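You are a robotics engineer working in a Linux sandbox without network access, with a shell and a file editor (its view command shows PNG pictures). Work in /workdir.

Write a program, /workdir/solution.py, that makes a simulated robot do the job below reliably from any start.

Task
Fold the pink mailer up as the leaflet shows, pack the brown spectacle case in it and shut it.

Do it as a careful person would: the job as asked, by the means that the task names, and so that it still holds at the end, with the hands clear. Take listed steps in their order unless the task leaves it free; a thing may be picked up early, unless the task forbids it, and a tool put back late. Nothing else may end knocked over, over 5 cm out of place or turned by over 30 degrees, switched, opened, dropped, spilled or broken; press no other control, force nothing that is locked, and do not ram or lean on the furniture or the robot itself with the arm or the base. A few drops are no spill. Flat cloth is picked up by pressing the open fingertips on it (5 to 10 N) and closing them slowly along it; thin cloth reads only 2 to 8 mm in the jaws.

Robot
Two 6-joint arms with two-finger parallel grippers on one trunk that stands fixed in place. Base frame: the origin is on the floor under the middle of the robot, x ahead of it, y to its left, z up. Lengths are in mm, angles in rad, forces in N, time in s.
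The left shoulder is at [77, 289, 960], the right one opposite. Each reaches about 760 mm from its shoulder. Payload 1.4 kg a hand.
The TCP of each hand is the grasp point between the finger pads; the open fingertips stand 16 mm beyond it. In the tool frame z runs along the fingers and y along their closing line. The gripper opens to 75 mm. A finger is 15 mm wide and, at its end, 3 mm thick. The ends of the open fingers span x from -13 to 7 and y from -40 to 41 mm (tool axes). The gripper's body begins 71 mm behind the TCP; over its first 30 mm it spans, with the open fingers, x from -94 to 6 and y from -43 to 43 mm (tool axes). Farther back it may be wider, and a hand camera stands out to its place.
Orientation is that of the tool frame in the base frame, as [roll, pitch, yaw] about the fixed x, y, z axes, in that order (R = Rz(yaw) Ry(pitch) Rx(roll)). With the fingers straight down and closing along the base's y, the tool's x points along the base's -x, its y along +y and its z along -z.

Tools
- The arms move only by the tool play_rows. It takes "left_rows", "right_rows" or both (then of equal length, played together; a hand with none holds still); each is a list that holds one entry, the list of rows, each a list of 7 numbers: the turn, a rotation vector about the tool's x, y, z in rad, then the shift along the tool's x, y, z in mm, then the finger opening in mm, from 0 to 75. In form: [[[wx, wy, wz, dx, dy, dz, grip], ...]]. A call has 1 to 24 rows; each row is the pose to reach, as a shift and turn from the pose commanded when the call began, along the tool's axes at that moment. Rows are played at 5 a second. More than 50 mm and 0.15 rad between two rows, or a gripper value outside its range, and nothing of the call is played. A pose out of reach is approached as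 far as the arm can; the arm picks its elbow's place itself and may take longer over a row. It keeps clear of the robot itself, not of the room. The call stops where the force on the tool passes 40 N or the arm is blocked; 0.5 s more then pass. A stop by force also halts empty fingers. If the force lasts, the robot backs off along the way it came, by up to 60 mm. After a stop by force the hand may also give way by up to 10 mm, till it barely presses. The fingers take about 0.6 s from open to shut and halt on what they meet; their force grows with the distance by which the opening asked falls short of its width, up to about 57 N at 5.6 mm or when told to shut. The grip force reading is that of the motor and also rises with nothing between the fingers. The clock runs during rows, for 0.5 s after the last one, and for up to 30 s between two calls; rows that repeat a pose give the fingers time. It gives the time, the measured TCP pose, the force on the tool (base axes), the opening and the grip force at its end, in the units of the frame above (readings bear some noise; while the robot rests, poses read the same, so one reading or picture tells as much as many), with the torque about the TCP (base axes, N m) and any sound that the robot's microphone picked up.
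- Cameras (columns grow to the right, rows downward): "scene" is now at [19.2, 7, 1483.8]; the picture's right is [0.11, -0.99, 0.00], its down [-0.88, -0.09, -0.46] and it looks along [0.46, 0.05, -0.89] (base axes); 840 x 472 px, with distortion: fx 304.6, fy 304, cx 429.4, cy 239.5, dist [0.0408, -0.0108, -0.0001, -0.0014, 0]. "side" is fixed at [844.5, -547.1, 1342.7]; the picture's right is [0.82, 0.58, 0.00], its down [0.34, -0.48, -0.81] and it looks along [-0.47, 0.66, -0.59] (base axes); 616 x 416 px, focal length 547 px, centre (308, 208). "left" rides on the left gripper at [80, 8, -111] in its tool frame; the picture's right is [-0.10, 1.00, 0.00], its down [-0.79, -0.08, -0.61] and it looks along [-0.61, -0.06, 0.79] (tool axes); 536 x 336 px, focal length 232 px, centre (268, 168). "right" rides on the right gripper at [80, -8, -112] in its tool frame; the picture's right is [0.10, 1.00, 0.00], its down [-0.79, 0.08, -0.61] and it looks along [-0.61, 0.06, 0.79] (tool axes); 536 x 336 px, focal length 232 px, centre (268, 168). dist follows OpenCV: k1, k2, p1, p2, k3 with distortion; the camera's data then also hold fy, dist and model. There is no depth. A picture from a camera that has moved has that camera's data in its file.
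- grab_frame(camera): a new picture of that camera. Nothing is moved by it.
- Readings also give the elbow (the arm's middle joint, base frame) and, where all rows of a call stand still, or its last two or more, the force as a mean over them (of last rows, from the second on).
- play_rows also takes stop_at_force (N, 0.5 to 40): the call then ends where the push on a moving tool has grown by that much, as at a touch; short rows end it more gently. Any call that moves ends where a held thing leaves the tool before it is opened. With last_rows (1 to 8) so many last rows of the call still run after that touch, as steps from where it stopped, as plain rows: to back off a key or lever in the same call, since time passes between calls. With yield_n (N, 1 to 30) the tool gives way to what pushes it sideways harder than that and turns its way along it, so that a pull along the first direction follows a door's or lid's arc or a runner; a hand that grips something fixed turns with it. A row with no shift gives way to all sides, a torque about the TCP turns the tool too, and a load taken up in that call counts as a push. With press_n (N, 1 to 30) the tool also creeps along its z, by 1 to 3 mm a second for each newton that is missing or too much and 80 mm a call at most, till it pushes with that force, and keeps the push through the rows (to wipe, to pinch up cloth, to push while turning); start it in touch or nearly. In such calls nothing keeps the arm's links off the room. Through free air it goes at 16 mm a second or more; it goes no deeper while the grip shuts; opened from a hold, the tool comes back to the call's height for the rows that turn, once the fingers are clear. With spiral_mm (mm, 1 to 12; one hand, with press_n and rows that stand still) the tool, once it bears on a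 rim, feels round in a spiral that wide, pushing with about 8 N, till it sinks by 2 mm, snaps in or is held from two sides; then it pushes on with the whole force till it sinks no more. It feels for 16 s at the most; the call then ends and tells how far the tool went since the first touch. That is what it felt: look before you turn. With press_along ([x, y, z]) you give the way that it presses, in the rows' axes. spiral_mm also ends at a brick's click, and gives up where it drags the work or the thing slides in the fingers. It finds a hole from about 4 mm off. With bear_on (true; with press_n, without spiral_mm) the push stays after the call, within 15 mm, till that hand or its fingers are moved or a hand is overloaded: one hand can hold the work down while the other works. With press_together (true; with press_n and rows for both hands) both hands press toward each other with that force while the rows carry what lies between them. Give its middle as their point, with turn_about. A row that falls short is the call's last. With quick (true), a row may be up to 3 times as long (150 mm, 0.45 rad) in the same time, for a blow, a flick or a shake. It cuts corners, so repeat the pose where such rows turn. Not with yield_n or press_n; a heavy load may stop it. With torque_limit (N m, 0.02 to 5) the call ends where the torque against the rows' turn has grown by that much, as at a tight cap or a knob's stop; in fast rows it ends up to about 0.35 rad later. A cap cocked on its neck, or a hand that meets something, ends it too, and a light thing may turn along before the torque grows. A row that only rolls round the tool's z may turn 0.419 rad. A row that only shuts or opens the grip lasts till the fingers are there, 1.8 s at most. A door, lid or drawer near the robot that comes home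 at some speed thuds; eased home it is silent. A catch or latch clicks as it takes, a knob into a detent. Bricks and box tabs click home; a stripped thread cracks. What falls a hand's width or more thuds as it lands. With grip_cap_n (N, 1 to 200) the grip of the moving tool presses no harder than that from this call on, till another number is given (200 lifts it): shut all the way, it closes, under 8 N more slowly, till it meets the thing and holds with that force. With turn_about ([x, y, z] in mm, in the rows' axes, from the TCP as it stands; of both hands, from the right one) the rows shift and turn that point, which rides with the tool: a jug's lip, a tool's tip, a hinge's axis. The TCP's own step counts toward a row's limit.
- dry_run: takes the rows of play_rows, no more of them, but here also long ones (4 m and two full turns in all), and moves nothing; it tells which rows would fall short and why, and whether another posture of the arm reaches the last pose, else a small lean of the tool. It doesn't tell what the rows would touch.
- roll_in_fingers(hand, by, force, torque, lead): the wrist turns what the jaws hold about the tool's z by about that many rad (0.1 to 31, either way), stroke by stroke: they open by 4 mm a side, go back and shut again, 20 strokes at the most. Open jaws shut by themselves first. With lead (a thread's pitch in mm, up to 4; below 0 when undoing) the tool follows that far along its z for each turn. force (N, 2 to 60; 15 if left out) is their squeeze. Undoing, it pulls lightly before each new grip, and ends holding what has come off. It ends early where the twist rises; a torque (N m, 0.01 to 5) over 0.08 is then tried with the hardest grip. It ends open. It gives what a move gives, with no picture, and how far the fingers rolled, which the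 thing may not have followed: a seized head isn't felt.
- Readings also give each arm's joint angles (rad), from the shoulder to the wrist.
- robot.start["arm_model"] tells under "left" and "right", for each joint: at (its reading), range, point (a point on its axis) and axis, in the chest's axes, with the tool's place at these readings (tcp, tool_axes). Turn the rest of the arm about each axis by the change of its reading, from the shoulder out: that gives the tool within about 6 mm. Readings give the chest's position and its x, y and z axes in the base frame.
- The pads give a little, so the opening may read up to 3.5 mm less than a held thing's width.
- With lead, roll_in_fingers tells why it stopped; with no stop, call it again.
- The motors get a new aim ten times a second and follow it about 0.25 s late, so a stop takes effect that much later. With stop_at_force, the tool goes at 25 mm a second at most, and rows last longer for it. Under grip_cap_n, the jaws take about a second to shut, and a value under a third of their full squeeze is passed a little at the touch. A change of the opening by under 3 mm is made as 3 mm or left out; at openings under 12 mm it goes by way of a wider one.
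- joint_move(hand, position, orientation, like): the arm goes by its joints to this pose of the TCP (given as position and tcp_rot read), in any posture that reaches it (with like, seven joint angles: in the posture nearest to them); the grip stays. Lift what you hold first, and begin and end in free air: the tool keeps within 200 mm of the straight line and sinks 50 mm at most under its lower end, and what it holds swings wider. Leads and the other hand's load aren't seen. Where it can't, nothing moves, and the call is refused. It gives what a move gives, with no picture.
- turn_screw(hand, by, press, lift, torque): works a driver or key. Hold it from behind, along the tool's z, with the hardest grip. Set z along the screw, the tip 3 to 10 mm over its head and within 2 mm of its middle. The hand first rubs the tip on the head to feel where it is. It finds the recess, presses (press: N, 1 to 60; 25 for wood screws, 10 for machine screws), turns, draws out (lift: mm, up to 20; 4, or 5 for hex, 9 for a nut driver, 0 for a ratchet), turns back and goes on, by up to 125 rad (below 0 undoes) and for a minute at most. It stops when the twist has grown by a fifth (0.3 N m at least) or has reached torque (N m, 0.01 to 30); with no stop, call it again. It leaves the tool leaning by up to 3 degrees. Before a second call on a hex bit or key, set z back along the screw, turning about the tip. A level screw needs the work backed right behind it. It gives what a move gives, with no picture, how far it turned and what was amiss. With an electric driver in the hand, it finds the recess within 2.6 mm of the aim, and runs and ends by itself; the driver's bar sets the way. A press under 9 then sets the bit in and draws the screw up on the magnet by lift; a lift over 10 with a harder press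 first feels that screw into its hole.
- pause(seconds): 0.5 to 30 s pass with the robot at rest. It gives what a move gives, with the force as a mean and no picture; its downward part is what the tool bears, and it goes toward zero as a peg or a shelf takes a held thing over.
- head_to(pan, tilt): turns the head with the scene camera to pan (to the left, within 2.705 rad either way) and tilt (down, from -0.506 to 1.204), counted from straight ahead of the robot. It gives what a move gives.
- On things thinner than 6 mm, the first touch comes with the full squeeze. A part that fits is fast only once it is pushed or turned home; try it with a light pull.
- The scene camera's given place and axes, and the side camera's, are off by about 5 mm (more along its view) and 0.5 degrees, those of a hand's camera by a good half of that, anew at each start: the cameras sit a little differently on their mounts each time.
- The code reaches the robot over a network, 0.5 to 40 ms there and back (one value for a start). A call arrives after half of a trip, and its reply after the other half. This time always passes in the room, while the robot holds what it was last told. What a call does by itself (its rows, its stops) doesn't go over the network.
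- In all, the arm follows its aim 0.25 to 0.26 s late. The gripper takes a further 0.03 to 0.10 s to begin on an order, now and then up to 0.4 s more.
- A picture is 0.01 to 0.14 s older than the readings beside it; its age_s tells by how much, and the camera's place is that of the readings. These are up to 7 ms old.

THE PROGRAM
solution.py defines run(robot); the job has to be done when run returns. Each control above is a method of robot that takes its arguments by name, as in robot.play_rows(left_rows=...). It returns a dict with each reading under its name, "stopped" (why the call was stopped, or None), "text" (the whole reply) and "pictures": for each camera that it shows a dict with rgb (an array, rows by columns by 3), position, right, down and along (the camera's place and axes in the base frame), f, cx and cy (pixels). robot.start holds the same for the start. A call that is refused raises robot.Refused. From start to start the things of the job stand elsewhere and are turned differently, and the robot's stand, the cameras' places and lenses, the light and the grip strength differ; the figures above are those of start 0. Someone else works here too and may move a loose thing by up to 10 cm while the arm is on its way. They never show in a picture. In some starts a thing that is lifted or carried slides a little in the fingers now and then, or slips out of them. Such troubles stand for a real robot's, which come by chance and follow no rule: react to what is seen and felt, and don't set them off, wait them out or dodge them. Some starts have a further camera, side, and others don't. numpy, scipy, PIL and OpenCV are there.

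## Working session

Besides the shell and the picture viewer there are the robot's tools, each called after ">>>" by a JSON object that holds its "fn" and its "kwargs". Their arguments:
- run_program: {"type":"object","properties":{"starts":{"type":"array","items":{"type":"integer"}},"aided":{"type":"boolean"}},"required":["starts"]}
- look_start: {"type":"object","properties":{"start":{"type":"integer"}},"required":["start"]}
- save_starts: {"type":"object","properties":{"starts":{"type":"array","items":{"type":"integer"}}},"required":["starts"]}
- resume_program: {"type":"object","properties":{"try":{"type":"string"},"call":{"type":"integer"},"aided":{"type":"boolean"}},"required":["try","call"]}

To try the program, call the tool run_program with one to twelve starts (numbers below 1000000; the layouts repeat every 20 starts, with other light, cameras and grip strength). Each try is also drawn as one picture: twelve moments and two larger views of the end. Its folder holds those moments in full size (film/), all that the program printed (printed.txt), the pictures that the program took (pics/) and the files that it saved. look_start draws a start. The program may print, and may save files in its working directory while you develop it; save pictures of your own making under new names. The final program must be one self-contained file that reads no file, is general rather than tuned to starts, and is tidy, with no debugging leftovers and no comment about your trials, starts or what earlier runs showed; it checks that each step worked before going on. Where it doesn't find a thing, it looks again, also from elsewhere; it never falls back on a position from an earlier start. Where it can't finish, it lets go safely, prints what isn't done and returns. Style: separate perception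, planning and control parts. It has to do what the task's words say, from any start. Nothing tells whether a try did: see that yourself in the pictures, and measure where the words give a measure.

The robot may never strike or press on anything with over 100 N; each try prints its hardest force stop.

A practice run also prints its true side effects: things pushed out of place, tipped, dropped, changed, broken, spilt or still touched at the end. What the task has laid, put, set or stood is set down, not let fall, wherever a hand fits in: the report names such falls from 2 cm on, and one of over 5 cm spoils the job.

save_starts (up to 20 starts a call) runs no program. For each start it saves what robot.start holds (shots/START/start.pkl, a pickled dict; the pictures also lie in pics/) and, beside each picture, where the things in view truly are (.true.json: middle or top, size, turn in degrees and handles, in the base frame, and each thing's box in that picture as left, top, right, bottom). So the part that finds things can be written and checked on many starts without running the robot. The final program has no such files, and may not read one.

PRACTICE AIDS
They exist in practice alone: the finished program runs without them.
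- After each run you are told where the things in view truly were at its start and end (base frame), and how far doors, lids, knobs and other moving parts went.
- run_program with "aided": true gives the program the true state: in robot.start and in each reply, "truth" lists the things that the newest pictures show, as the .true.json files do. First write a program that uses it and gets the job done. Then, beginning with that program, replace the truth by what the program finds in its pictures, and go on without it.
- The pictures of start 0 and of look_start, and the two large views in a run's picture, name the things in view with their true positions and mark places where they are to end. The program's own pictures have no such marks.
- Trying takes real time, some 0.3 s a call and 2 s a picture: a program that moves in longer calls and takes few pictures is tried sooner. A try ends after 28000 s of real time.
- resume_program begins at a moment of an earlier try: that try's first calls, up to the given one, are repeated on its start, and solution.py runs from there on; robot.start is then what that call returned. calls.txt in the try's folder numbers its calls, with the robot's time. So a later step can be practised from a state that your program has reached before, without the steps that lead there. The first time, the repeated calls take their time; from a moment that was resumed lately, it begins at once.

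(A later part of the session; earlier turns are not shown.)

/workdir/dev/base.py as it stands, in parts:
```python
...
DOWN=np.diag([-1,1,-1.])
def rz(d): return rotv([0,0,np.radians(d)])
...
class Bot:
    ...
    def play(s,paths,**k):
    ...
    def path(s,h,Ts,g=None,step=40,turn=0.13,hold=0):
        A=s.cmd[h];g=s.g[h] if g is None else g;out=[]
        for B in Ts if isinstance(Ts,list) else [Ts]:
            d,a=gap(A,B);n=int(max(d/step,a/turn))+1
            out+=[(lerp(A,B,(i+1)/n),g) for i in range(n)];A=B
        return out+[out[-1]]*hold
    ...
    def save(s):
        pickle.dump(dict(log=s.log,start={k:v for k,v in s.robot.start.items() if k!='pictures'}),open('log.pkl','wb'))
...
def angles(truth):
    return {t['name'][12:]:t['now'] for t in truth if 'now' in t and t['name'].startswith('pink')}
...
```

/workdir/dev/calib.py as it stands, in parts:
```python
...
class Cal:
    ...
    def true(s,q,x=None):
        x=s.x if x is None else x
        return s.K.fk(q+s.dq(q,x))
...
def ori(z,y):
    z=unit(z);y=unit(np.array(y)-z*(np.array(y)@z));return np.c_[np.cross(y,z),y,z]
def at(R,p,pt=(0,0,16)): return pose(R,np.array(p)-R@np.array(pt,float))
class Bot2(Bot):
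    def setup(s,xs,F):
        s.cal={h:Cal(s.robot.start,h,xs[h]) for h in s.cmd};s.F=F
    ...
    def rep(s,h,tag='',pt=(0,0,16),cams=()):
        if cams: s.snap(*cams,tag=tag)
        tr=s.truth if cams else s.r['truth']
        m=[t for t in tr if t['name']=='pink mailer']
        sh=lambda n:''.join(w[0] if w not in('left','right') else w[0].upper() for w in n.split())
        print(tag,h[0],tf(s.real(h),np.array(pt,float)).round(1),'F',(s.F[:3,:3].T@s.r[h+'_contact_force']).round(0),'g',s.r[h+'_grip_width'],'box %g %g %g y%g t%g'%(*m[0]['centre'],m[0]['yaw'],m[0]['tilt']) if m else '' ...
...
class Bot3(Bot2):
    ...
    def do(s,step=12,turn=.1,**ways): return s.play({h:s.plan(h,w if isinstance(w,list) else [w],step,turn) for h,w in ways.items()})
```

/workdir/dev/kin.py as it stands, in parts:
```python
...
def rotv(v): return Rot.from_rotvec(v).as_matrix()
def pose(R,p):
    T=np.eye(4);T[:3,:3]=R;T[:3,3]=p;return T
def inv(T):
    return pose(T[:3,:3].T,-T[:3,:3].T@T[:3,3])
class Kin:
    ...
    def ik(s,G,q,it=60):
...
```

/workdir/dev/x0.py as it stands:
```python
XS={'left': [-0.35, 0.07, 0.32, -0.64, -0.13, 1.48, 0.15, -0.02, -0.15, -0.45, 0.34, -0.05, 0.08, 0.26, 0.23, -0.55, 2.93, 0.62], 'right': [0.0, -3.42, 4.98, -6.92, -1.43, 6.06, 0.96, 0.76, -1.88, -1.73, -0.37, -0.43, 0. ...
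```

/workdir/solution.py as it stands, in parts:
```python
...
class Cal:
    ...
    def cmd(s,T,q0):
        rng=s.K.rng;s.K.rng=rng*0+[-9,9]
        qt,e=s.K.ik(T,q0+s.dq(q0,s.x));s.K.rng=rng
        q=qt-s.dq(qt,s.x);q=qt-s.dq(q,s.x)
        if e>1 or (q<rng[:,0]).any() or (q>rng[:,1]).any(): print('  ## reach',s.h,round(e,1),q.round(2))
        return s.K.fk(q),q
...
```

View /workdir/start0/pics/000_side.png

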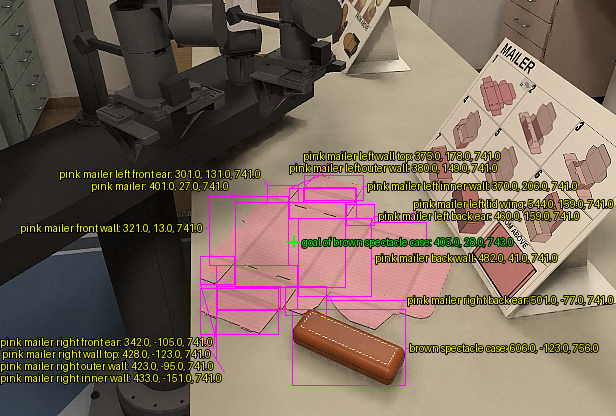

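View /workdir/start0/pics/000_scene.png

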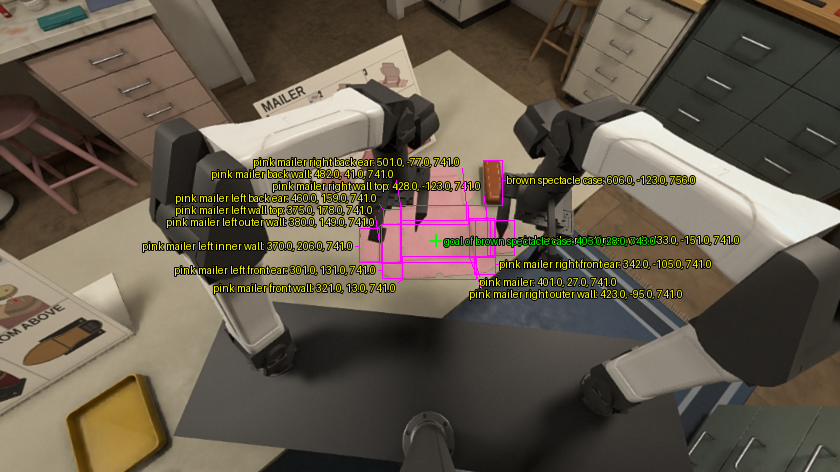

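```bash
cd /workdir; cat start0/pics/000_scene.json; python3 -c "
import json
t=json.load(open('shots/0/pics/000_side.true.json')) if __import__('os').path.exists('shots/0/pics/000_side.true.json') else None
print(json.dumps(t)[:5000])"; ls shots/0 shots/0/pics; cat runs/012_start0/printed.txt | tail -30
```

```text
{"position": [19.2, 7.0, 1483.8], "right": [0.1059, -0.9944, 0.0], "down": [-0.8805, -0.0938, -0.4647], "along": [0.4621, 0.0492, -0.8855], "f": 304.6, "cx": 429.4, "cy": 239.5, "fy": 304.0, "dist": [0.0408, -0.0108, -0.0001, -0.0014, 0], "model": "radial", "age_s": 0.071}{"time_s": 0.0, "things": [{"name": "pink mailer", "centre": [401.0, 27.0, 741.0], "size": [196.0, 113.0, 3.0], "yaw": -80.0, "tilt": 0, "foot_top_z": [740.0, 743.0], "box": [235, 202, 345, 287]}, {"name": "brown spectacle case", "centre": [606.0, -123.0, 756.0], "size": [150.0, 52.0, 32.0], "yaw": -175.0, "tilt": 0, "foot_top_z": [740.0, 772.0], "box": [292, 309, 405, 385]}, {"name": "pink mailer inside", "top": [405.0, 28.0, 743.0], "size": [152.0, 86.0], "yaw": -80.0}, {"name": "pink mailer left front ear", "centre": [301.0, 131.0, 741.0], "handles": [[301.0, 151.0, 741.0]], "moves": "turns", "axis": [0.98, 0.17, 0.0], "pivot": [303.0, 106.0, 741.0], "now": -0.0, "shut_open": [90.0, 0.0], "box": [267, 185, 298, 202]}, {"name": "pink mailer left outer wall", "centre": [380.0, 149.0, 741.0], "moves": "turns", "axis": [0.98, 0.17, 0.0], "pivot": [384.0, 124.0, 741.0], "now": -0.0, "shut_open": [90.0, 0.0], "box": [289, 188, 356, 218]}, {"name": "pink mailer front wall", "centre": [321.0, 13.0, 741.0], "moves": "turns", "axis": [-0.17, 0.98, 0.0], "pivot": [346.0, 17.0, 741.0], "now": 0.0, "shut_open": [90.0, 0.0], "box": [209, 196, 288, 265]}, {"name": "pink mailer left wall top", "centre":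 [375.0, 178.0, 741.0], "moves": "turns", "axis": [0.98, 0.17, 0.0], "pivot": [375.0, 174.0, 741.0], "now": 0.0, "shut_open": [90.0, 0.0], "box": [303, 187, 355, 202]}, {"name": "pink mailer left inner wall", "centre": [370.0, 206.0, 741.0], "handles": [[367.0, 223.0, 741.0]], "moves": "turns", "axis": [0.98, 0.17, 0.0], "pivot": [374.0, 181.0, 741.0], "now": 0.0, "shut_open": [90.0, 0.0], "box": [304, 175, 363, 200]}, {"name": "pink mailer right front ear", "centre": [342.0, -105.0, 741.0], "handles": [[350.0, -123.0, 741.0]], "moves": "turns", "axis": [-0.98, -0.17, 0.0], "pivot": [336.0, -81.0, 741.0], "now": -0.0, "shut_open": [90.0, 0.0], "box": [200, 256, 234, 284]}, {"name": "pink mailer left back ear", "centre": [460.0, 159.0, 741.0], "handles": [[453.0, 178.0, 741.0]], "moves": "turns", "axis": [0.98, 0.17, 0.0], "pivot": [466.0, 135.0, 741.0], "now": 0.0, "shut_open": [90.0, 0.0], "box": [346, 204, 374, 225]}, {"name": "pink mailer right wall top", "centre": [428.0, -123.0, 741.0], "moves": "turns", "axis": [-0.98, -0.17, 0.0], "pivot": [427.0, -120.0, 741.0], "now": 0.0, "shut_open": [90.0, 0.0], "box": [217, 286, 280, 310]}, {"name": "pink mailer right outer wall", "centre": [423.0, -95.0, 741.0], "moves": "turns", "axis": [-0.98, -0.17, 0.0], "pivot": [418.0, -70.0, 741.0], "now": -0.0, "shut_open": [90.0, 0.0], "box": [216, 265, 297, 309]}, {"name": "pink mailer back wall", "centre": [482.0, 41.0, 741.0], "moves": "turns", "axis": [0.17, -0.98, 0.0], "pivot": [457.0, 37.0, 741.0], "now": -0.0, "shut_open": [90.0, 0.0], "box": [298, 218, 371, 296]}, {"name": "pink mailer right inner wall", "centre": [433.0, -151.0, 741.0], "handles": [[436.0, -168.0, 741.0]], "moves": "turns", "axis": [-0.98, -0.17, 0.0], "pivot": [428.0, -127.0, 741.0], "now": 0.0, "shut_open":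 [90.0, 0.0], "box": [200, 288, 278, 334]}, {"name": "pink mailer left lid wing", "centre": [544.0, 159.0, 741.0], "handles": [[554.0, 177.0, 741.0]], "moves": "turns", "axis": [0.98, 0.17, 0.0], "pivot": [545.0, 141.0, 741.0], "now": 0.0, "shut_open": [90.0, 0.0], "box": [371, 222, 426, 244]}, {"name": "pink mailer right back ear", "centre": [501.0, -77.0, 741.0], "handles": [[501.0, -97.0, 741.0]], "moves": "turns", "axis": [-0.98, -0.17, 0.0], "pivot": [499.0, -52.0, 741.0], "now": 0.0, "shut_open": [90.0, 0.0], "box": [285, 286, 326, 315]}]}
shots/0:
pics
start.pkl

shots/0/pics:
000_left.json
000_left.png
000_left.true.json
000_right.json
000_right.png
000_right.true.json
000_scene.json
000_scene.png
000_scene.true.json
000_side.json
000_side.png
000_side.true.json
hold r [76.  -2.   1.9] F [ 1.  1. 13.] g 0.0 box 401 27 741 y-80 t0 
down l [-215.3   -0.9    0.1] F [-0.  0.  2.] g 75.1 box 401 27 741 y-80 t0 
push l [-203.3   -0.1   -0.8] F [-5. -2.  2.] g 75.1 box 401 27 741 y-80 t0 
lift l [-200.8    0.8   21.2] F [-4.  0. -1.] g 75.1 box 401 27 741 y-80 t0 Liw=5.1 Low=6.5 Lwt=5.6
tilt30 l [-200.8    0.5   23.1] F [-1.  1. -0.] g 75.1 box 401 27 741 y-80 t0 Liw=5.4 Low=6.9 Lwt=5.9
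tilt50 l [-192.9   -0.8   25.2] F [ 1. -2.  0.] g 75.1 box 401 27 741 y-80 t0 Liw=0.5
in l [-183.1   -2.1   15.2] F [-0.  1.  1.] g 75.1 box 401 27 741 y-80 t0 Liw=0.5
15 l [-137.6   -2.2   10.7] F [-0.  1.  1.] g 75.1 box 401 27 741 y-80 t0 Liw=0.5
to30 l [-133.5    1.8   21.4] F [-1.  1. -1.] g 75.1 box 401 27 741 y-80 t0 Liw=0.5
off l [-140.5   -2.     6.1] F [ 1. -1.  1.] g 75.1 box 401 27 741 y-80 t0 Liw=0.5
to50 l [-124.7    1.1   34.5] F [-0. -2.  0.] g 75.1 box 401 27 741 y-80 t0 Liw=0.5
off l [-139.5   -1.3    7.2] F [ 1. -1.  1.] g 75.1 box 401 27 741 y-80 t0 Liw=0.5
to70 l [-111.6    0.2   40.1] F [-1. -2. -1.] g 75.1 box 401 27 741 y-80 t0 Liw=0.5
off l [-140.1   -1.2    6. ] F [0. 0. 2.] g 75.1 box 401 27 741 y-80 t0 Liw=0.5
```

```bash
cd /workdir/dev; cat > e10.py <<'E'
def run(robot):
    b=Bot3(robot);b.setup(XS,pose(rz(-80),[401,27,740]))
    Rr=ori([-.45,0,-1],[-1,0,0]);H=at(Rr,[85,0,2.8])
    def R(t): return ori([np.sin(np.radians(t)),0,-np.cos(np.radians(t))],[-1,0,0])
    pt=(2,37.5,16);P=lambda x,z,t:at(R(t),[x,0,z],pt)
    b.do(40,right=(at(Rr,[85,0,60]),None,0),left=P(-216,50,4))
    b.do(right=[H,(H,[0,0,-15])],left=[P(-215,8,4),P(-214,0,4)]);b.rep('right','hold',cams=['side']);b.rep('left','down',pt)
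    b.do(4,left=[(P(-206,0,4),[1,0,-1]),(P(-206,0,4),[6,0,-1])]);b.rep('left','push',pt)
    def arc(a,r=107,t=None,f=6):
        c,s=np.cos(np.radians(a)),np.sin(np.radians(a))
        return (P(-98-r*c,r*s,4-a*.7 if t is None else t),[f*c+1.2*s,0,-f*s+1.2*c])
    b.do(6,left=arc(10));b.rep('left','10',pt)
    b.r=robot.pause(seconds=6);b.rep('left','   +6s',pt)
    for a in(20,30,40,50):
        b.do(6,left=arc(a,107-a*.1));b.rep('left',f'{a}',pt,['side','left'])
    b.do(left=P(-225,90,0));b.rep('left','off',pt,['side'])
    b.r=robot.pause(seconds=10);b.rep('left','   +10s',pt)
    b.save()
E
cat kin.py base.py model.py calib.py x0.py e10.py > ../solution.py
```

```text
(no output)
```

>>> {"fn": "run_program", "kwargs": {"starts": [0], "aided": true}}

```text
start 0: the program ran to its end; ended at 31 s after 21 calls; force stops 0; side effects: sale mailer is still touched; picture: runs/014_start0/film.png
truly, at the start (base frame, mm): pink mailer middle [401.0, 27.0, 741.0], turned -80.0 degrees; brown spectacle case middle [606.0, -123.0, 756.0], turned -175.0 degrees; pink mailer inside top [405.0, 28.0, 743.0], turned -80.0 degrees; pink mailer left front ear middle [301.0, 131.0, 741.0], turned to -0.0 degrees (shut 90.0, open 0.0); pink mailer left outer wall middle [380.0, 149.0, 741.0], turned to -0.0 degrees (shut 90.0, open 0.0); pink mailer front wall middle [321.0, 13.0, 741.0], turned to 0.0 degrees (shut 90.0, open 0.0); pink mailer left wall top middle [375.0, 178.0, 741.0], turned to 0.0 degrees (shut 90.0, open 0.0); pink mailer left inner wall middle [370.0, 206.0, 741.0], turned to 0.0 degrees (shut 90.0, open 0.0); pink mailer right front ear middle [342.0, -105.0, 741.0], turned to -0.0 degrees (shut 90.0, open 0.0); pink mailer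 left back ear middle [460.0, 159.0, 741.0], turned to 0.0 degrees (shut 90.0, open 0.0); pink mailer right wall top middle [428.0, -123.0, 741.0], turned to 0.0 degrees (shut 90.0, open 0.0); pink mailer right outer wall middle [423.0, -95.0, 741.0], turned to -0.0 degrees (shut 90.0, open 0.0); pink mailer back wall middle [482.0, 41.0, 741.0], turned to -0.0 degrees (shut 90.0, open 0.0); pink mailer right inner wall middle [433.0, -151.0, 741.0], turned to 0.0 degrees (shut 90.0, open 0.0); pink mailer left lid wing middle [544.0, 159.0, 741.0], turned to 0.0 degrees (shut 90.0, open 0.0); pink mailer right back ear middle [501.0, -77.0, 741.0], turned to 0.0 degrees (shut 90.0, open 0.0)
truly, at the end (base frame, mm): pink mailer middle [401.0, 27.0, 741.0], turned -80.0 degrees; brown spectacle case middle [606.0, -123.0, 756.0], turned -175.0 degrees; pink mailer inside top [405.0, 28.0, 743.0], turned -80.0 degrees; pink mailer right outer wall middle [423.0, -95.0, 742.0], turned to 0.1 degrees (shut 90.0, open 0.0); pink mailer right wall top middle [428.0, -123.0, 742.0], turned to -0.0 degrees (shut 90.0, open 0.0); pink mailer right front ear middle [342.0, -105.0, 742.0], turned to 0.0 degrees (shut 90.0, open 0.0); pink mailer right inner wall middle [433.0, -151.0, 742.0], turned to -0.0 degrees (shut 90.0, open 0.0); pink mailer right back ear middle [501.0, -77.0, 742.0], turned to 0.0 degrees (shut 90.0, open 0.0); pink mailer left inner wall middle [370.0, 206.0, 743.0], turned to -1.6 degrees (shut 90.0, open 0.0); pink mailer left wall top middle [375.0, 178.0, 742.0], turned to 4.3 degrees (shut 90.0, open 0.0); pink mailer left outer wall middle [380.0, 149.0, 742.0], turned to 0.1 degrees (shut 90.0, open 0.0); pink mailer front wall middle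 [321.0, 13.0, 741.0], turned to 0.0 degrees (shut 90.0, open 0.0); pink mailer back wall middle [482.0, 41.0, 742.0], turned to 0.0 degrees (shut 90.0, open 0.0); pink mailer left back ear middle [460.0, 159.0, 742.0], turned to -0.0 degrees (shut 90.0, open 0.0); pink mailer left front ear middle [301.0, 131.0, 742.0], turned to -0.0 degrees (shut 90.0, open 0.0); pink mailer right lid wing middle [581.0, -48.0, 742.0], turned to 0.0 degrees (shut 90.0, open 0.0)
truly, parts that move: pink mailer left front ear turns from 90 (shut) to 0 (open) degrees: -0 at the start, -0 to -0 on the way, -0 at the end; pink mailer left outer wall turns from 90 (shut) to 0 (open) degrees: -0 at the start, -0 to 8.3 on the way, 0.1 at the end; pink mailer front wall turns from 90 (shut) to 0 (open) degrees: 0 at the start, 0 to 0 on the way, 0 at the end; pink mailer left wall top turns from 90 (shut) to 0 (open) degrees: 0 at the start, 0 to 12.8 on the way, 4.3 at the end; pink mailer left inner wall turns from 90 (shut) to 0 (open) degrees: 0 at the start, -1.6 to 12.1 on the way, -1.6 at the end; pink mailer right front ear turns from 90 (shut) to 0 (open) degrees: -0 at the start, -0 to -0 on the way, 0 at the end; pink mailer left back ear turns from 90 (shut) to 0 (open) degrees: 0 at the start, 0 to 0 on the way, -0 at the end; pink mailer right wall top turns from 90 (shut) to 0 (open) degrees: 0 at the start, 0 to 0 on the way, -0 at the end
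hold r [85.9 -1.7  1.8] F [ 2.  1. 18.] g 0.0 box 401 27 741 y-80 t0 
down l [-215.    -0.9    0.7] F [-0.  0.  2.] g 75.1 box 401 27 741 y-80 t0 
push l [-202.8   -1.    -0.6] F [-6. -1.  1.] g 75.1 box 401 27 741 y-80 t0 
10 l [-200.7   -0.2   18.8] F [-6.  1.  0.] g 75.1 box 401 27 741 y-80 t0 Liw=5.8 Low=4.7 Lwt=6.3
   +6s l [-200.7   -0.3   18.7] F [-6. -0.  1.] g 75.1 box 401 27 741 y-80 t0 Liw=5.8 Low=4.7 Lwt=6.3
20 l [-194.2    0.    35.5] F [-6. -1.  2.] g 75.1 box 401 27 741 y-80 t0 Liw=12.1 Low=8.3 Lwt=12.8
30 l [-158.7    7.4   44. ] F [-1. -3.  1.] g 75.1 box 401 27 741 y-80 t0 Liw=-1.6 Lwt=4.3
40 l [-143.7    7.4   49.8] F [-2. -3.  0.] g 75.1 box 401 27 741 y-80 t0 Liw=-1.6 Lwt=4.3
50 l [-132.8    5.5   57.1] F [-3. -2.  1.] g 75.1 box 401 27 741 y-80 t0 Liw=-1.6 Lwt=4.3
off l [-224.1    0.1   88.8] F [ 1.  2. -1.] g 75.1 box 401 27 741 y-80 t0 Liw=-1.6 Lwt=4.3
   +10s l [-224.1    0.1   88.7] F [ 1.  1. -0.] g 75.1 box 401 27 741 y-80 t0 Liw=-1.6 Lwt=4.3
```

```bash
cd /workdir/dev; cat > e11.py <<'E'
def run(robot):
    b=Bot3(robot);b.setup(XS,pose(rz(-80),[401,27,740]))
    Y=-76
    Rr=ori([-.45,0,-1],[-1,0,0]);H=at(Rr,[85,Y,2.8])
    def R(t): return ori([np.sin(np.radians(t)),0,-np.cos(np.radians(t))],[-1,0,0])
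    pt=(2,37.5,16);P=lambda x,z,t:at(R(t),[x,Y,z],pt)
    b.do(40,right=(at(Rr,[85,Y,60]),None,0),left=P(-159,50,4))
    b.do(right=[H,(H,[0,0,-15])],left=[P(-158,8,4),P(-157,0,4)]);b.rep('right','hold',cams=['side']);b.rep('left','down',pt)
    b.do(4,left=[(P(-149,0,4),[1,0,-1]),(P(-149,0,4),[6,0,-1])]);b.rep('left','push',pt)
    def arc(a,r=54,t=None,f=6,g=1.5):
        c,s=np.cos(np.radians(a)),np.sin(np.radians(a))
        return (P(-95-r*c,r*s,4-a*.4 if t is None else t),[f*c+g*s,0,-f*s+g*c])
    for a in(15,30,45,60):
        b.do(4,left=[arc(k) for k in range(a-10,a+1,5)]);b.rep('left',f'{a}',pt,['side','left'] if a==45 else [])
    b.do(4,left=[arc(50),arc(45,f=3),arc(45,66,f=0,g=0)]);b.rep('left','off',pt,['side'])
    b.r=robot.pause(seconds=5);b.rep('left','   +5s',pt)
    if angles(b.truth).get('left front ear',0)<12: return b.save()
    def arc(a,r=44): return P(-95-r*np.cos(np.radians(a))-2*np.sin(np.radians(a)),r*np.sin(np.radians(a)),max(55-max(a-15,0)*.7,5))
    b.do(left=[P(-175,30,30),P(-165,4,55),arc(6)]);b.rep('left','under',pt,['side','left'])
    for a in(50,70,90,110,130,150):
        b.do(left=[arc(k) for k in range(20,a+1,10)]);b.rep('left',f'to{a}',pt,['side'])
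        b.do(left=[arc(k) for k in range(a,9,-10)]);b.rep('left','off',pt)
    b.r=robot.pause(seconds=20);b.rep('left','   +20s',pt)
    b.save()
E
cat kin.py base.py model.py calib.py x0.py e11.py > ../solution.py
```

```text
(no output)
```

>>> {"fn": "run_program", "kwargs": {"starts": [0], "aided": true}}

```text
start 0: the program ran to its end; ended at 86 s after 35 calls; force stops 0; side effects: sale mailer front is still touched; picture: runs/015_start0/film.png
truly, at the start (base frame, mm): pink mailer middle [401.0, 27.0, 741.0], turned -80.0 degrees; brown spectacle case middle [606.0, -123.0, 756.0], turned -175.0 degrees; pink mailer inside top [405.0, 28.0, 743.0], turned -80.0 degrees; pink mailer left front ear middle [301.0, 131.0, 741.0], turned to -0.0 degrees (shut 90.0, open 0.0); pink mailer left outer wall middle [380.0, 149.0, 741.0], turned to -0.0 degrees (shut 90.0, open 0.0); pink mailer front wall middle [321.0, 13.0, 741.0], turned to 0.0 degrees (shut 90.0, open 0.0); pink mailer left wall top middle [375.0, 178.0, 741.0], turned to 0.0 degrees (shut 90.0, open 0.0); pink mailer left inner wall middle [370.0, 206.0, 741.0], turned to 0.0 degrees (shut 90.0, open 0.0); pink mailer right front ear middle [342.0, -105.0, 741.0], turned to -0.0 degrees (shut 90.0, open 0.0); pink mailer left back ear middle [460.0, 159.0, 741.0], turned to 0.0 degrees (shut 90.0, open 0.0); pink mailer right wall top middle [428.0, -123.0, 741.0], turned to 0.0 degrees (shut 90.0, open 0.0); pink mailer right outer wall middle [423.0, -95.0, 741.0], turned to -0.0 degrees (shut 90.0, open 0.0); pink mailer back wall middle [482.0, 41.0, 741.0], turned to -0.0 degrees (shut 90.0, open 0.0); pink mailer right inner wall middle [433.0, -151.0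, 741.0], turned to 0.0 degrees (shut 90.0, open 0.0); pink mailer left lid wing middle [544.0, 159.0, 741.0], turned to 0.0 degrees (shut 90.0, open 0.0); pink mailer right back ear middle [501.0, -77.0, 741.0], turned to 0.0 degrees (shut 90.0, open 0.0)
truly, at the end (base frame, mm): pink mailer middle [401.0, 27.0, 742.0], turned -80.0 degrees; brown spectacle case middle [606.0, -123.0, 756.0], turned -175.0 degrees; pink mailer inside top [405.0, 28.0, 743.0], turned -80.0 degrees; pink mailer right front ear middle [342.0, -104.0, 742.0], turned to 0.0 degrees (shut 90.0, open 0.0); pink mailer left front ear middle [304.0, 112.0, 766.0], turned to 76.8 degrees (shut 90.0, open 0.0); pink mailer right outer wall middle [423.0, -95.0, 742.0], turned to 0.0 degrees (shut 90.0, open 0.0); pink mailer left outer wall middle [380.0, 149.0, 742.0], turned to -0.0 degrees (shut 90.0, open 0.0); pink mailer left wall top middle [375.0, 178.0, 742.0], turned to -0.0 degrees (shut 90.0, open 0.0); pink mailer front wall middle [321.0, 13.0, 742.0], turned to -0.0 degrees (shut 90.0, open 0.0); pink mailer right wall top middle [428.0, -123.0, 742.0], turned to -0.0 degrees (shut 90.0, open 0.0); pink mailer left inner wall middle [370.0, 206.0, 742.0], turned to -0.0 degrees (shut 90.0, open 0.0); pink mailer right inner wall middle [433.0, -151.0, 742.0], turned to -0.0 degrees (shut 90.0, open 0.0); pink mailer left back ear middle [460.0, 159.0, 742.0], turned to -0.0 degrees (shut 90.0, open 0.0); pink mailer right back ear middle [501.0, -76.0, 742.0], turned to 0.0 degrees (shut 90.0, open 0.0); pink mailer back wall middle [482.0, 42.0, 742.0], turned to -0.0 degrees (shut 90.0, open 0.0); pink mailer left lid wing middle [544.0, 160.0, 742.0], turned to -0.0 degrees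 (shut 90.0, open 0.0)
truly, parts that move: pink mailer left front ear turns from 90 (shut) to 0 (open) degrees: -0 at the start, -0 to 149.7 on the way, 76.8 at the end; pink mailer left outer wall turns from 90 (shut) to 0 (open) degrees: -0 at the start, -0 to -0 on the way, -0 at the end; pink mailer front wall turns from 90 (shut) to 0 (open) degrees: 0 at the start, 0 to 0 on the way, -0 at the end; pink mailer left wall top turns from 90 (shut) to 0 (open) degrees: 0 at the start, 0 to 0 on the way, -0 at the end; pink mailer left inner wall turns from 90 (shut) to 0 (open) degrees: 0 at the start, 0 to 0 on the way, -0 at the end; pink mailer right front ear turns from 90 (shut) to 0 (open) degrees: -0 at the start, -0 to -0 on the way, 0 at the end; pink mailer left back ear turns from 90 (shut) to 0 (open) degrees: 0 at the start, 0 to 0 on the way, -0 at the end; pink mailer right wall top turns from 90 (shut) to 0 (open) degrees: 0 at the start, 0 to 0 on the way, -0 at the end
hold r [ 86.  -77.2   4.7] F [ 2. -0. 18.] g 0.0 box 401 27 742 y-80 t0 
down l [-158.4  -77.3   -0.8] F [-0.  0.  2.] g 75.1 box 401 27 742 y-80 t0 
push l [-145.1  -74.    -0.4] F [-5. -1.  1.] g 75.1 box 401 27 742 y-80 t0 
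15 l [-143.2  -73.6   13.9] F [-7. -2.  1.] g 75.1 box 401 27 742 y-80 t0 Lfe=16.1
30 l [-137.9  -73.4   26.6] F [-6. -1.  2.] g 75.1 box 401 27 742 y-80 t0 Lfe=31.4
45 l [-129.8  -73.2   36.7] F [-6. -1.  3.] g 75.1 box 401 27 742 y-80 t0 Lfe=45.8
60 l [-119.7  -73.4   44.2] F [-6. -0.  5.] g 75.1 box 401 27 742 y-80 t0 Lfe=60.2
off l [-143.5  -78.1   45.5] F [-0. -1.  0.] g 75.1 box 401 27 742 y-80 t0 Lfe=27.5
   +5s l [-143.4  -78.2   45.6] F [ 0.  1. -0.] g 75.1 box 401 27 742 y-80 t0 Lfe=27.5
under l [-139.7  -77.8    4.1] F [-1.  0.  1.] g 75.1 box 401 27 742 y-80 t0 Lfe=27.5
to50 l [-125.   -75.4   33.7] F [-1. -1. -1.] g 75.1 box 401 27 742 y-80 t0 Lfe=49.8
off l [-138.9  -78.4    6. ] F [-0. -0.  1.] g 75.1 box 401 27 742 y-80 t0 Lfe=27.8
to70 l [-115.4  -75.8   39.8] F [-2. -0. -1.] g 75.1 box 401 27 742 y-80 t0 Lfe=64.9
off l [-140.   -78.1    5.9] F [-0. -1.  1.] g 75.1 box 401 27 742 y-80 t0 Lfe=31.1
to90 l [-100.4  -75.9   42.7] F [-2. -1.  1.] g 75.1 box 401 27 742 y-80 t0 Lfe=83.9
off l [-139.4  -77.9    6.2] F [1. 0. 1.] g 75.1 box 401 27 742 y-80 t0 Lfe=40.9
to110 l [-85.7 -76.4  41.7] F [-2. -2.  1.] g 75.1 box 401 27 742 y-80 t0 Lfe=103.3
off l [-139.   -78.     6.7] F [-0. -1.  1.] g 75.1 box 401 27 742 y-80 t0 Lfe=51.4
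to130 l [-70.  -76.   34.4] F [-2. -0.  0.] g 75.1 box 401 27 742 y-80 t0 Lfe=127.3
off l [-140.6  -79.1    6.8] F [-1.  0.  1.] g 75.1 box 401 27 742 y-80 t0 Lfe=64.4
to150 l [-60.  -76.8  22.1] F [-3. -1.  1.] g 75.1 box 401 27 742 y-80 t0 Lfe=149.7
off l [-139.9  -77.6    5.4] F [ 0. -0.  1.] g 75.1 box 401 27 742 y-80 t0 Lfe=76.8
   +20s l [-139.9  -77.6    5.4] F [-0. -0.  1.] g 75.1 box 401 27 742 y-80 t0 Lfe=76.8
```

```bash
cd /workdir/dev; cat > e12.py <<'E'
def run(robot):
    b=Bot(robot)
    def rows(h,Ts):
        out=[]
        for T in Ts:
            D=inv(b.cmd[h])@T;out.append([*map(float,Rot.from_matrix(D[:3,:3]).as_rotvec()),*map(float,D[:3,3]),0.])
        return [out]
    t=time.time()
    ys=np.linspace(150,0,16)
    r=robot.dry_run(left_rows=rows('left',[pose(DOWN,[400,y,850]) for y in ys]),right_rows=rows('right',[pose(DOWN,[400,-y,850]) for y in ys]))
    print(time.time()-t,{k:v for k,v in r.items()})
    r=robot.dry_run(left_rows=rows('left',[pose(DOWN,[x,150,780]) for x in np.linspace(350,120,12)]))
    print(time.time()-t,r['text'])
    r=robot.dry_run(left_rows=rows('left',[pose(DOWN,[400,250,850])]))
    print(time.time()-t,r['text'])
    print(robot.start['arm_model'])
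E
cat kin.py base.py e12.py > ../solution.py
```

```text
(no output)
```

>>> {"fn": "run_program", "kwargs": {"starts": [0], "aided": true}}

```text
start 0: the program ran to its end; ended at 0 s after 3 calls; force stops 0; side effects: none; picture: runs/016_start0/film.png
truly, at the start (base frame, mm): pink mailer middle [401.0, 27.0, 741.0], turned -80.0 degrees; brown spectacle case middle [606.0, -123.0, 756.0], turned -175.0 degrees; pink mailer inside top [405.0, 28.0, 743.0], turned -80.0 degrees; pink mailer left front ear middle [301.0, 131.0, 741.0], turned to -0.0 degrees (shut 90.0, open 0.0); pink mailer left outer wall middle [380.0, 149.0, 741.0], turned to -0.0 degrees (shut 90.0, open 0.0); pink mailer front wall middle [321.0, 13.0, 741.0], turned to 0.0 degrees (shut 90.0, open 0.0); pink mailer left wall top middle [375.0, 178.0, 741.0], turned to 0.0 degrees (shut 90.0, open 0.0); pink mailer left inner wall middle [370.0, 206.0, 741.0], turned to 0.0 degrees (shut 90.0, open 0.0); pink mailer right front ear middle [342.0, -105.0, 741.0], turned to -0.0 degrees (shut 90.0, open 0.0); pink mailer left back ear middle [460.0, 159.0, 741.0], turned to 0.0 degrees (shut 90.0, open 0.0); pink mailer right wall top middle [428.0, -123.0, 741.0], turned to 0.0 degrees (shut 90.0, open 0.0); pink mailer right outer wall middle [423.0, -95.0, 741.0], turned to -0.0 degrees (shut 90.0, open 0.0); pink mailer back wall middle [482.0, 41.0, 741.0], turned to -0.0 degrees (shut 90.0, open 0.0); pink mailer right inner wall middle [433.0, -151.0, 741.0], turned to 0.0 degrees (shut 90.0, open 0.0); pink mailer left lid wing middle [544.0, 159.0, 741.0], turned to 0.0 degrees (shut 90.0, open 0.0); pink mailer right back ear middle [501.0, -77.0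, 741.0], turned to 0.0 degrees (shut 90.0, open 0.0)
truly, at the end (base frame, mm): pink mailer middle [401.0, 27.0, 741.0], turned -80.0 degrees; brown spectacle case middle [606.0, -123.0, 756.0], turned -175.0 degrees; pink mailer inside top [405.0, 28.0, 743.0], turned -80.0 degrees; pink mailer left front ear middle [301.0, 131.0, 741.0], turned to -0.0 degrees (shut 90.0, open 0.0); pink mailer left outer wall middle [380.0, 149.0, 741.0], turned to -0.0 degrees (shut 90.0, open 0.0); pink mailer front wall middle [321.0, 13.0, 741.0], turned to 0.0 degrees (shut 90.0, open 0.0); pink mailer left wall top middle [375.0, 178.0, 741.0], turned to 0.0 degrees (shut 90.0, open 0.0); pink mailer left inner wall middle [370.0, 206.0, 741.0], turned to 0.0 degrees (shut 90.0, open 0.0); pink mailer right front ear middle [342.0, -105.0, 741.0], turned to -0.0 degrees (shut 90.0, open 0.0); pink mailer left back ear middle [460.0, 159.0, 741.0], turned to 0.0 degrees (shut 90.0, open 0.0); pink mailer right wall top middle [428.0, -123.0, 741.0], turned to 0.0 degrees (shut 90.0, open 0.0); pink mailer right outer wall middle [423.0, -95.0, 741.0], turned to -0.0 degrees (shut 90.0, open 0.0); pink mailer back wall middle [482.0, 41.0, 741.0], turned to -0.0 degrees (shut 90.0, open 0.0); pink mailer right inner wall middle [433.0, -151.0, 741.0], turned to 0.0 degrees (shut 90.0, open 0.0); pink mailer left lid wing middle [544.0, 159.0, 741.0], turned to 0.0 degrees (shut 90.0, open 0.0); pink mailer right back ear middle [501.0, -77.0, 741.0], turned to 0.0 degrees (shut 90.0, open 0.0)
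truly, parts that move: pink mailer left front ear turns from 90 (shut) to 0 (open) degrees: -0 at the start, -0 to -0 on the way, -0 at the end; pink mailer left outer wall turns from 90 (shut) to 0 (open) degrees: -0 at the start, -0 to -0 on the way, -0 at the end; pink mailer front wall turns from 90 (shut) to 0 (open) degrees: 0 at the start, 0 to 0 on the way, 0 at the end; pink mailer left wall top turns from 90 (shut) to 0 (open) degrees: 0 at the start, 0 to 0 on the way, 0 at the end; pink mailer left inner wall turns from 90 (shut) to 0 (open) degrees: 0 at the start, 0 to 0 on the way, 0 at the end; pink mailer right front ear turns from 90 (shut) to 0 (open) degrees: -0 at the start, -0 to -0 on the way, -0 at the end; pink mailer left back ear turns from 90 (shut) to 0 (open) degrees: 0 at the start, 0 to 0 on the way, 0 at the end; pink mailer right wall top turns from 90 (shut) to 0 (open) degrees: 0 at the start, 0 to 0 on the way, 0 at the end
17, -0.98, 0.0], 'pivot': [457.0, 37.0, 741.0], 'now': -0.0, 'shut_open': [90.0, 0.0]}, {'name': 'pink mailer right inner wall', 'centre': [433.0, -151.0, 741.0], 'handles': [[436.0, -168.0, 741.0]], 'moves': 'turns', 'axis': [-0.98, -0.17, 0.0], 'pivot': [428.0, -127.0, 741.0], 'now': 0.0, 'shut_open': [90.0, 0.0]}, {'name': 'pink mailer left lid wing', 'centre': [544.0, 159.0, 741.0], 'handles': [[554.0, 177.0, 741.0]], 'moves': 'turns', 'axis': [0.98, 0.17, 0.0], 'pivot': [545.0, 141.0, 741.0], 'now': 0.0, 'shut_open': [90.0, 0.0]}, {'name': 'pink mailer right back ear', 'centre': [501.0, -77.0, 741.0], 'handles': [[501.0, -97.0, 741.0]], 'moves': 'turns', 'axis': [-0.98, -0.17, 0.0], 'pivot': [499.0, -52.0, 741.0], 'now': 0.0, 'shut_open': [90.0, 0.0]}], 'pictures': {}}
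0.2900104522705078 left hand would fall short: row 10, 11, 12 (row 10: the arm would meet the robot's body; short by 11.0 mm and 0.0 rad; no clear posture reaches the last pose from here)
0.38100337982177734 every row is in reach
{'left': {'at': [0.57735, 0.34121, 0.0, 1.53013, 1.26798, 1.57795, 0.5777], 'range': [[-2.58309, 3.01942], [-1.53589, 2.05949], [0.0, 0.0], [0.03491, 3.05433], [-1.53589, 1.53589], [0.03491, 3.10669], [-2.05949, 2.05949]], 'point': [[60.0, 300.0, -40.9], [76.7, 289.1, 0.0], [76.7, 289.1, 0.0], [150.8, 240.9, 248.8], [361.7, 103.4, 233.6], [395.0, 81.8, 159.7], [362.1, 103.5, 124.3]], 'axis': [[0.0, 0.0, -1.0], [0.5457, 0.838, 0.0], [0.0, 0.0, 0.0], [0.5457, 0.838, 0.0], [0.5457, 0.838, 0.0], [0.8379, -0.5457, 0.0023], [-0.0058, -0.0047, 1.0]], 'slides': [False, False, False, False, False, False, False], 'tcp': [318.9, 104.1, -7.0], 'tool_axes': [[-1.0, -0.0004, -0.0058], [-0.0005, 1.0, 0.0047], [0.0058, 0.0047, -1.0]]}, 'right': {'at': [0.49358, 0.18954, 0.0, 1.62665, 1.33483, 1.56312, 0.49218], 'range': [[-2.58309, 3.01942], [-1.53589, 2.05949], [0.0, 0.0], [0.03491, 3.05433], [-1.53589, 1.53589], [0.03491, 3.10669], [-2.05949, 2.05949]], 'point': [[60.0, -300.0, -40.9], [77.6, -290.5, 0.0], [77.6, -290.5, 0.0], [121.4, -266.9, 259.3], [343.5, -147.4, 258.0], [377.7, -129.0, 183.6], [342.5, -147.7, 148.7]], 'axis': [[0.0, 0.0, 1.0], [-0.4738, 0.8806, 0.0], [0.0, 0.0, 0.0], [-0.4738, 0.8806, 0.0], [-0.4738, 0.8806, 0.0], [-0.8806, -0.4738, 0.0093], [-0.0118, 0.0023, -0.9999]], 'slides': [False, False, False, False, False, False, False], 'tcp': [297.0, -147.4, 18.2], 'tool_axes': [[-0.9999, -0.0015, 0.0118], [-0.0014, 1.0, 0.0023], [-0.0118, 0.0023, -0.9999]]}}
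```

```bash
cd /workdir; head -c 900 runs/016_start0/printed.txt
```

```text
0.17822980880737305 {'stopped': None, 'text': 'left hand would fall short: row 9, 10, 11 (row 9: the arm would meet the other arm; short by 6.0 mm and 0.0 rad; another posture of the arm reaches the last pose)\nright hand would fall short: row 10, 11 (row 10: the arm would meet the other arm; short by 10.0 mm and 0.0 rad; no clear posture reaches the last pose from here; it does with the tool turned by [0.192, 0.192, 0.0] rad about the base axes)', 'left hand would fall short': 'row 9, 10, 11 (row 9: the arm would meet the other arm; short by 6.0 mm and 0.0 rad; another posture of the arm reaches the last pose)', 'right hand would fall short': 'row 10, 11 (row 10: the arm would meet the other arm; short by 10.0 mm and 0.0 rad; no clear posture reaches the last pose from here; it does with the tool turned by [0.192, 0.192, 0.0] rad about the base axes)', 'truth': [{'name': 'pink mailer', 
```

```bash
cd /workdir/dev; cat > e13.py <<'E'
def run(robot):
    b=Bot(robot);rng=np.random.default_rng(int(abs(robot.start['left_position'][0])*10))
    b.play({h:b.path(h,pose(DOWN,[400,s*300,900])) for h,s in(('left',1),('right',-1))})
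    K={h:Kin(robot.start,h) for h in b.cmd};q0={h:np.array(b.r[h+'_joint angles'])[Kin.J] for h in K}
    def rows(h,Ts,g):
        out=[]
        for T in Ts:
            D=inv(b.cmd[h])@T;out.append([*map(float,Rot.from_matrix(D[:3,:3]).as_rotvec()),*map(float,D[:3,3]),float(g)])
        return [out]
    def rnd(h,away,p):
        while 1:
            a=np.arctan2(away[1],away[0])+rng.normal()*1.1;t=np.radians(rng.uniform(0,55))
            sh=K[h].pt[1]-p;R=rotv(np.array([-np.sin(a),np.cos(a),0])*t)@rz(np.degrees(np.arctan2(sh[1],sh[0]))+180+rng.uniform(-105,105))@DOWN
            q,e=K[h].ik(pose(R,p),q0[h],25)
            if e<.5: return R
    out=[];t0=time.time()
    while time.time()-t0<330:
        c=np.array([rng.uniform(340,470),rng.uniform(-80,80),rng.uniform(760,830)])
        g={h:rng.choice([0,0,75]) for h in K}
        if rng.random()<.8:
            a=rng.uniform(-1.7,1.7);u=np.array([np.sin(a),np.cos(a),rng.normal()*.15]);sg={'left':1,'right':-1}
            R={h:rnd(h,u*sg[h],c) for h in K};m=rng.choice(list(K));o=[h for h in K if h!=m][0]
            Ts={o:[pose(R[o],c+[0,sg[o]*150,40])]+[pose(R[o],c)]*23,m:[pose(R[m],[400,sg[m]*300,850])]*2+[pose(R[m],c+u*sg[m]*d+[0,sg[m]*max(d-200,0)*2,0]) for d in np.linspace(280,0,22)]}
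        else:
            m=rng.choice(list(K));c[1]=rng.uniform(-200,200);c[0]=300;R=rnd(m,[-1,0],c)
            Ts={m:[pose(R,[x,c[1],c[2]]) for x in np.linspace(480,130,24)]}
        try: r=robot.dry_run(**{h+'_rows':rows(h,T,g[h]) for h,T in Ts.items()})
        except robot.Refused as e: continue
        out.append((Ts,g,m,r['text']))
    pickle.dump(dict(out=out,q0=q0,cmd=b.cmd,start={k:v for k,v in robot.start.items() if k!='pictures'}),open('guard.pkl','wb'));print(len(out))
E
cat kin.py base.py e13.py > ../solution.py
```

```text
(no output)
```

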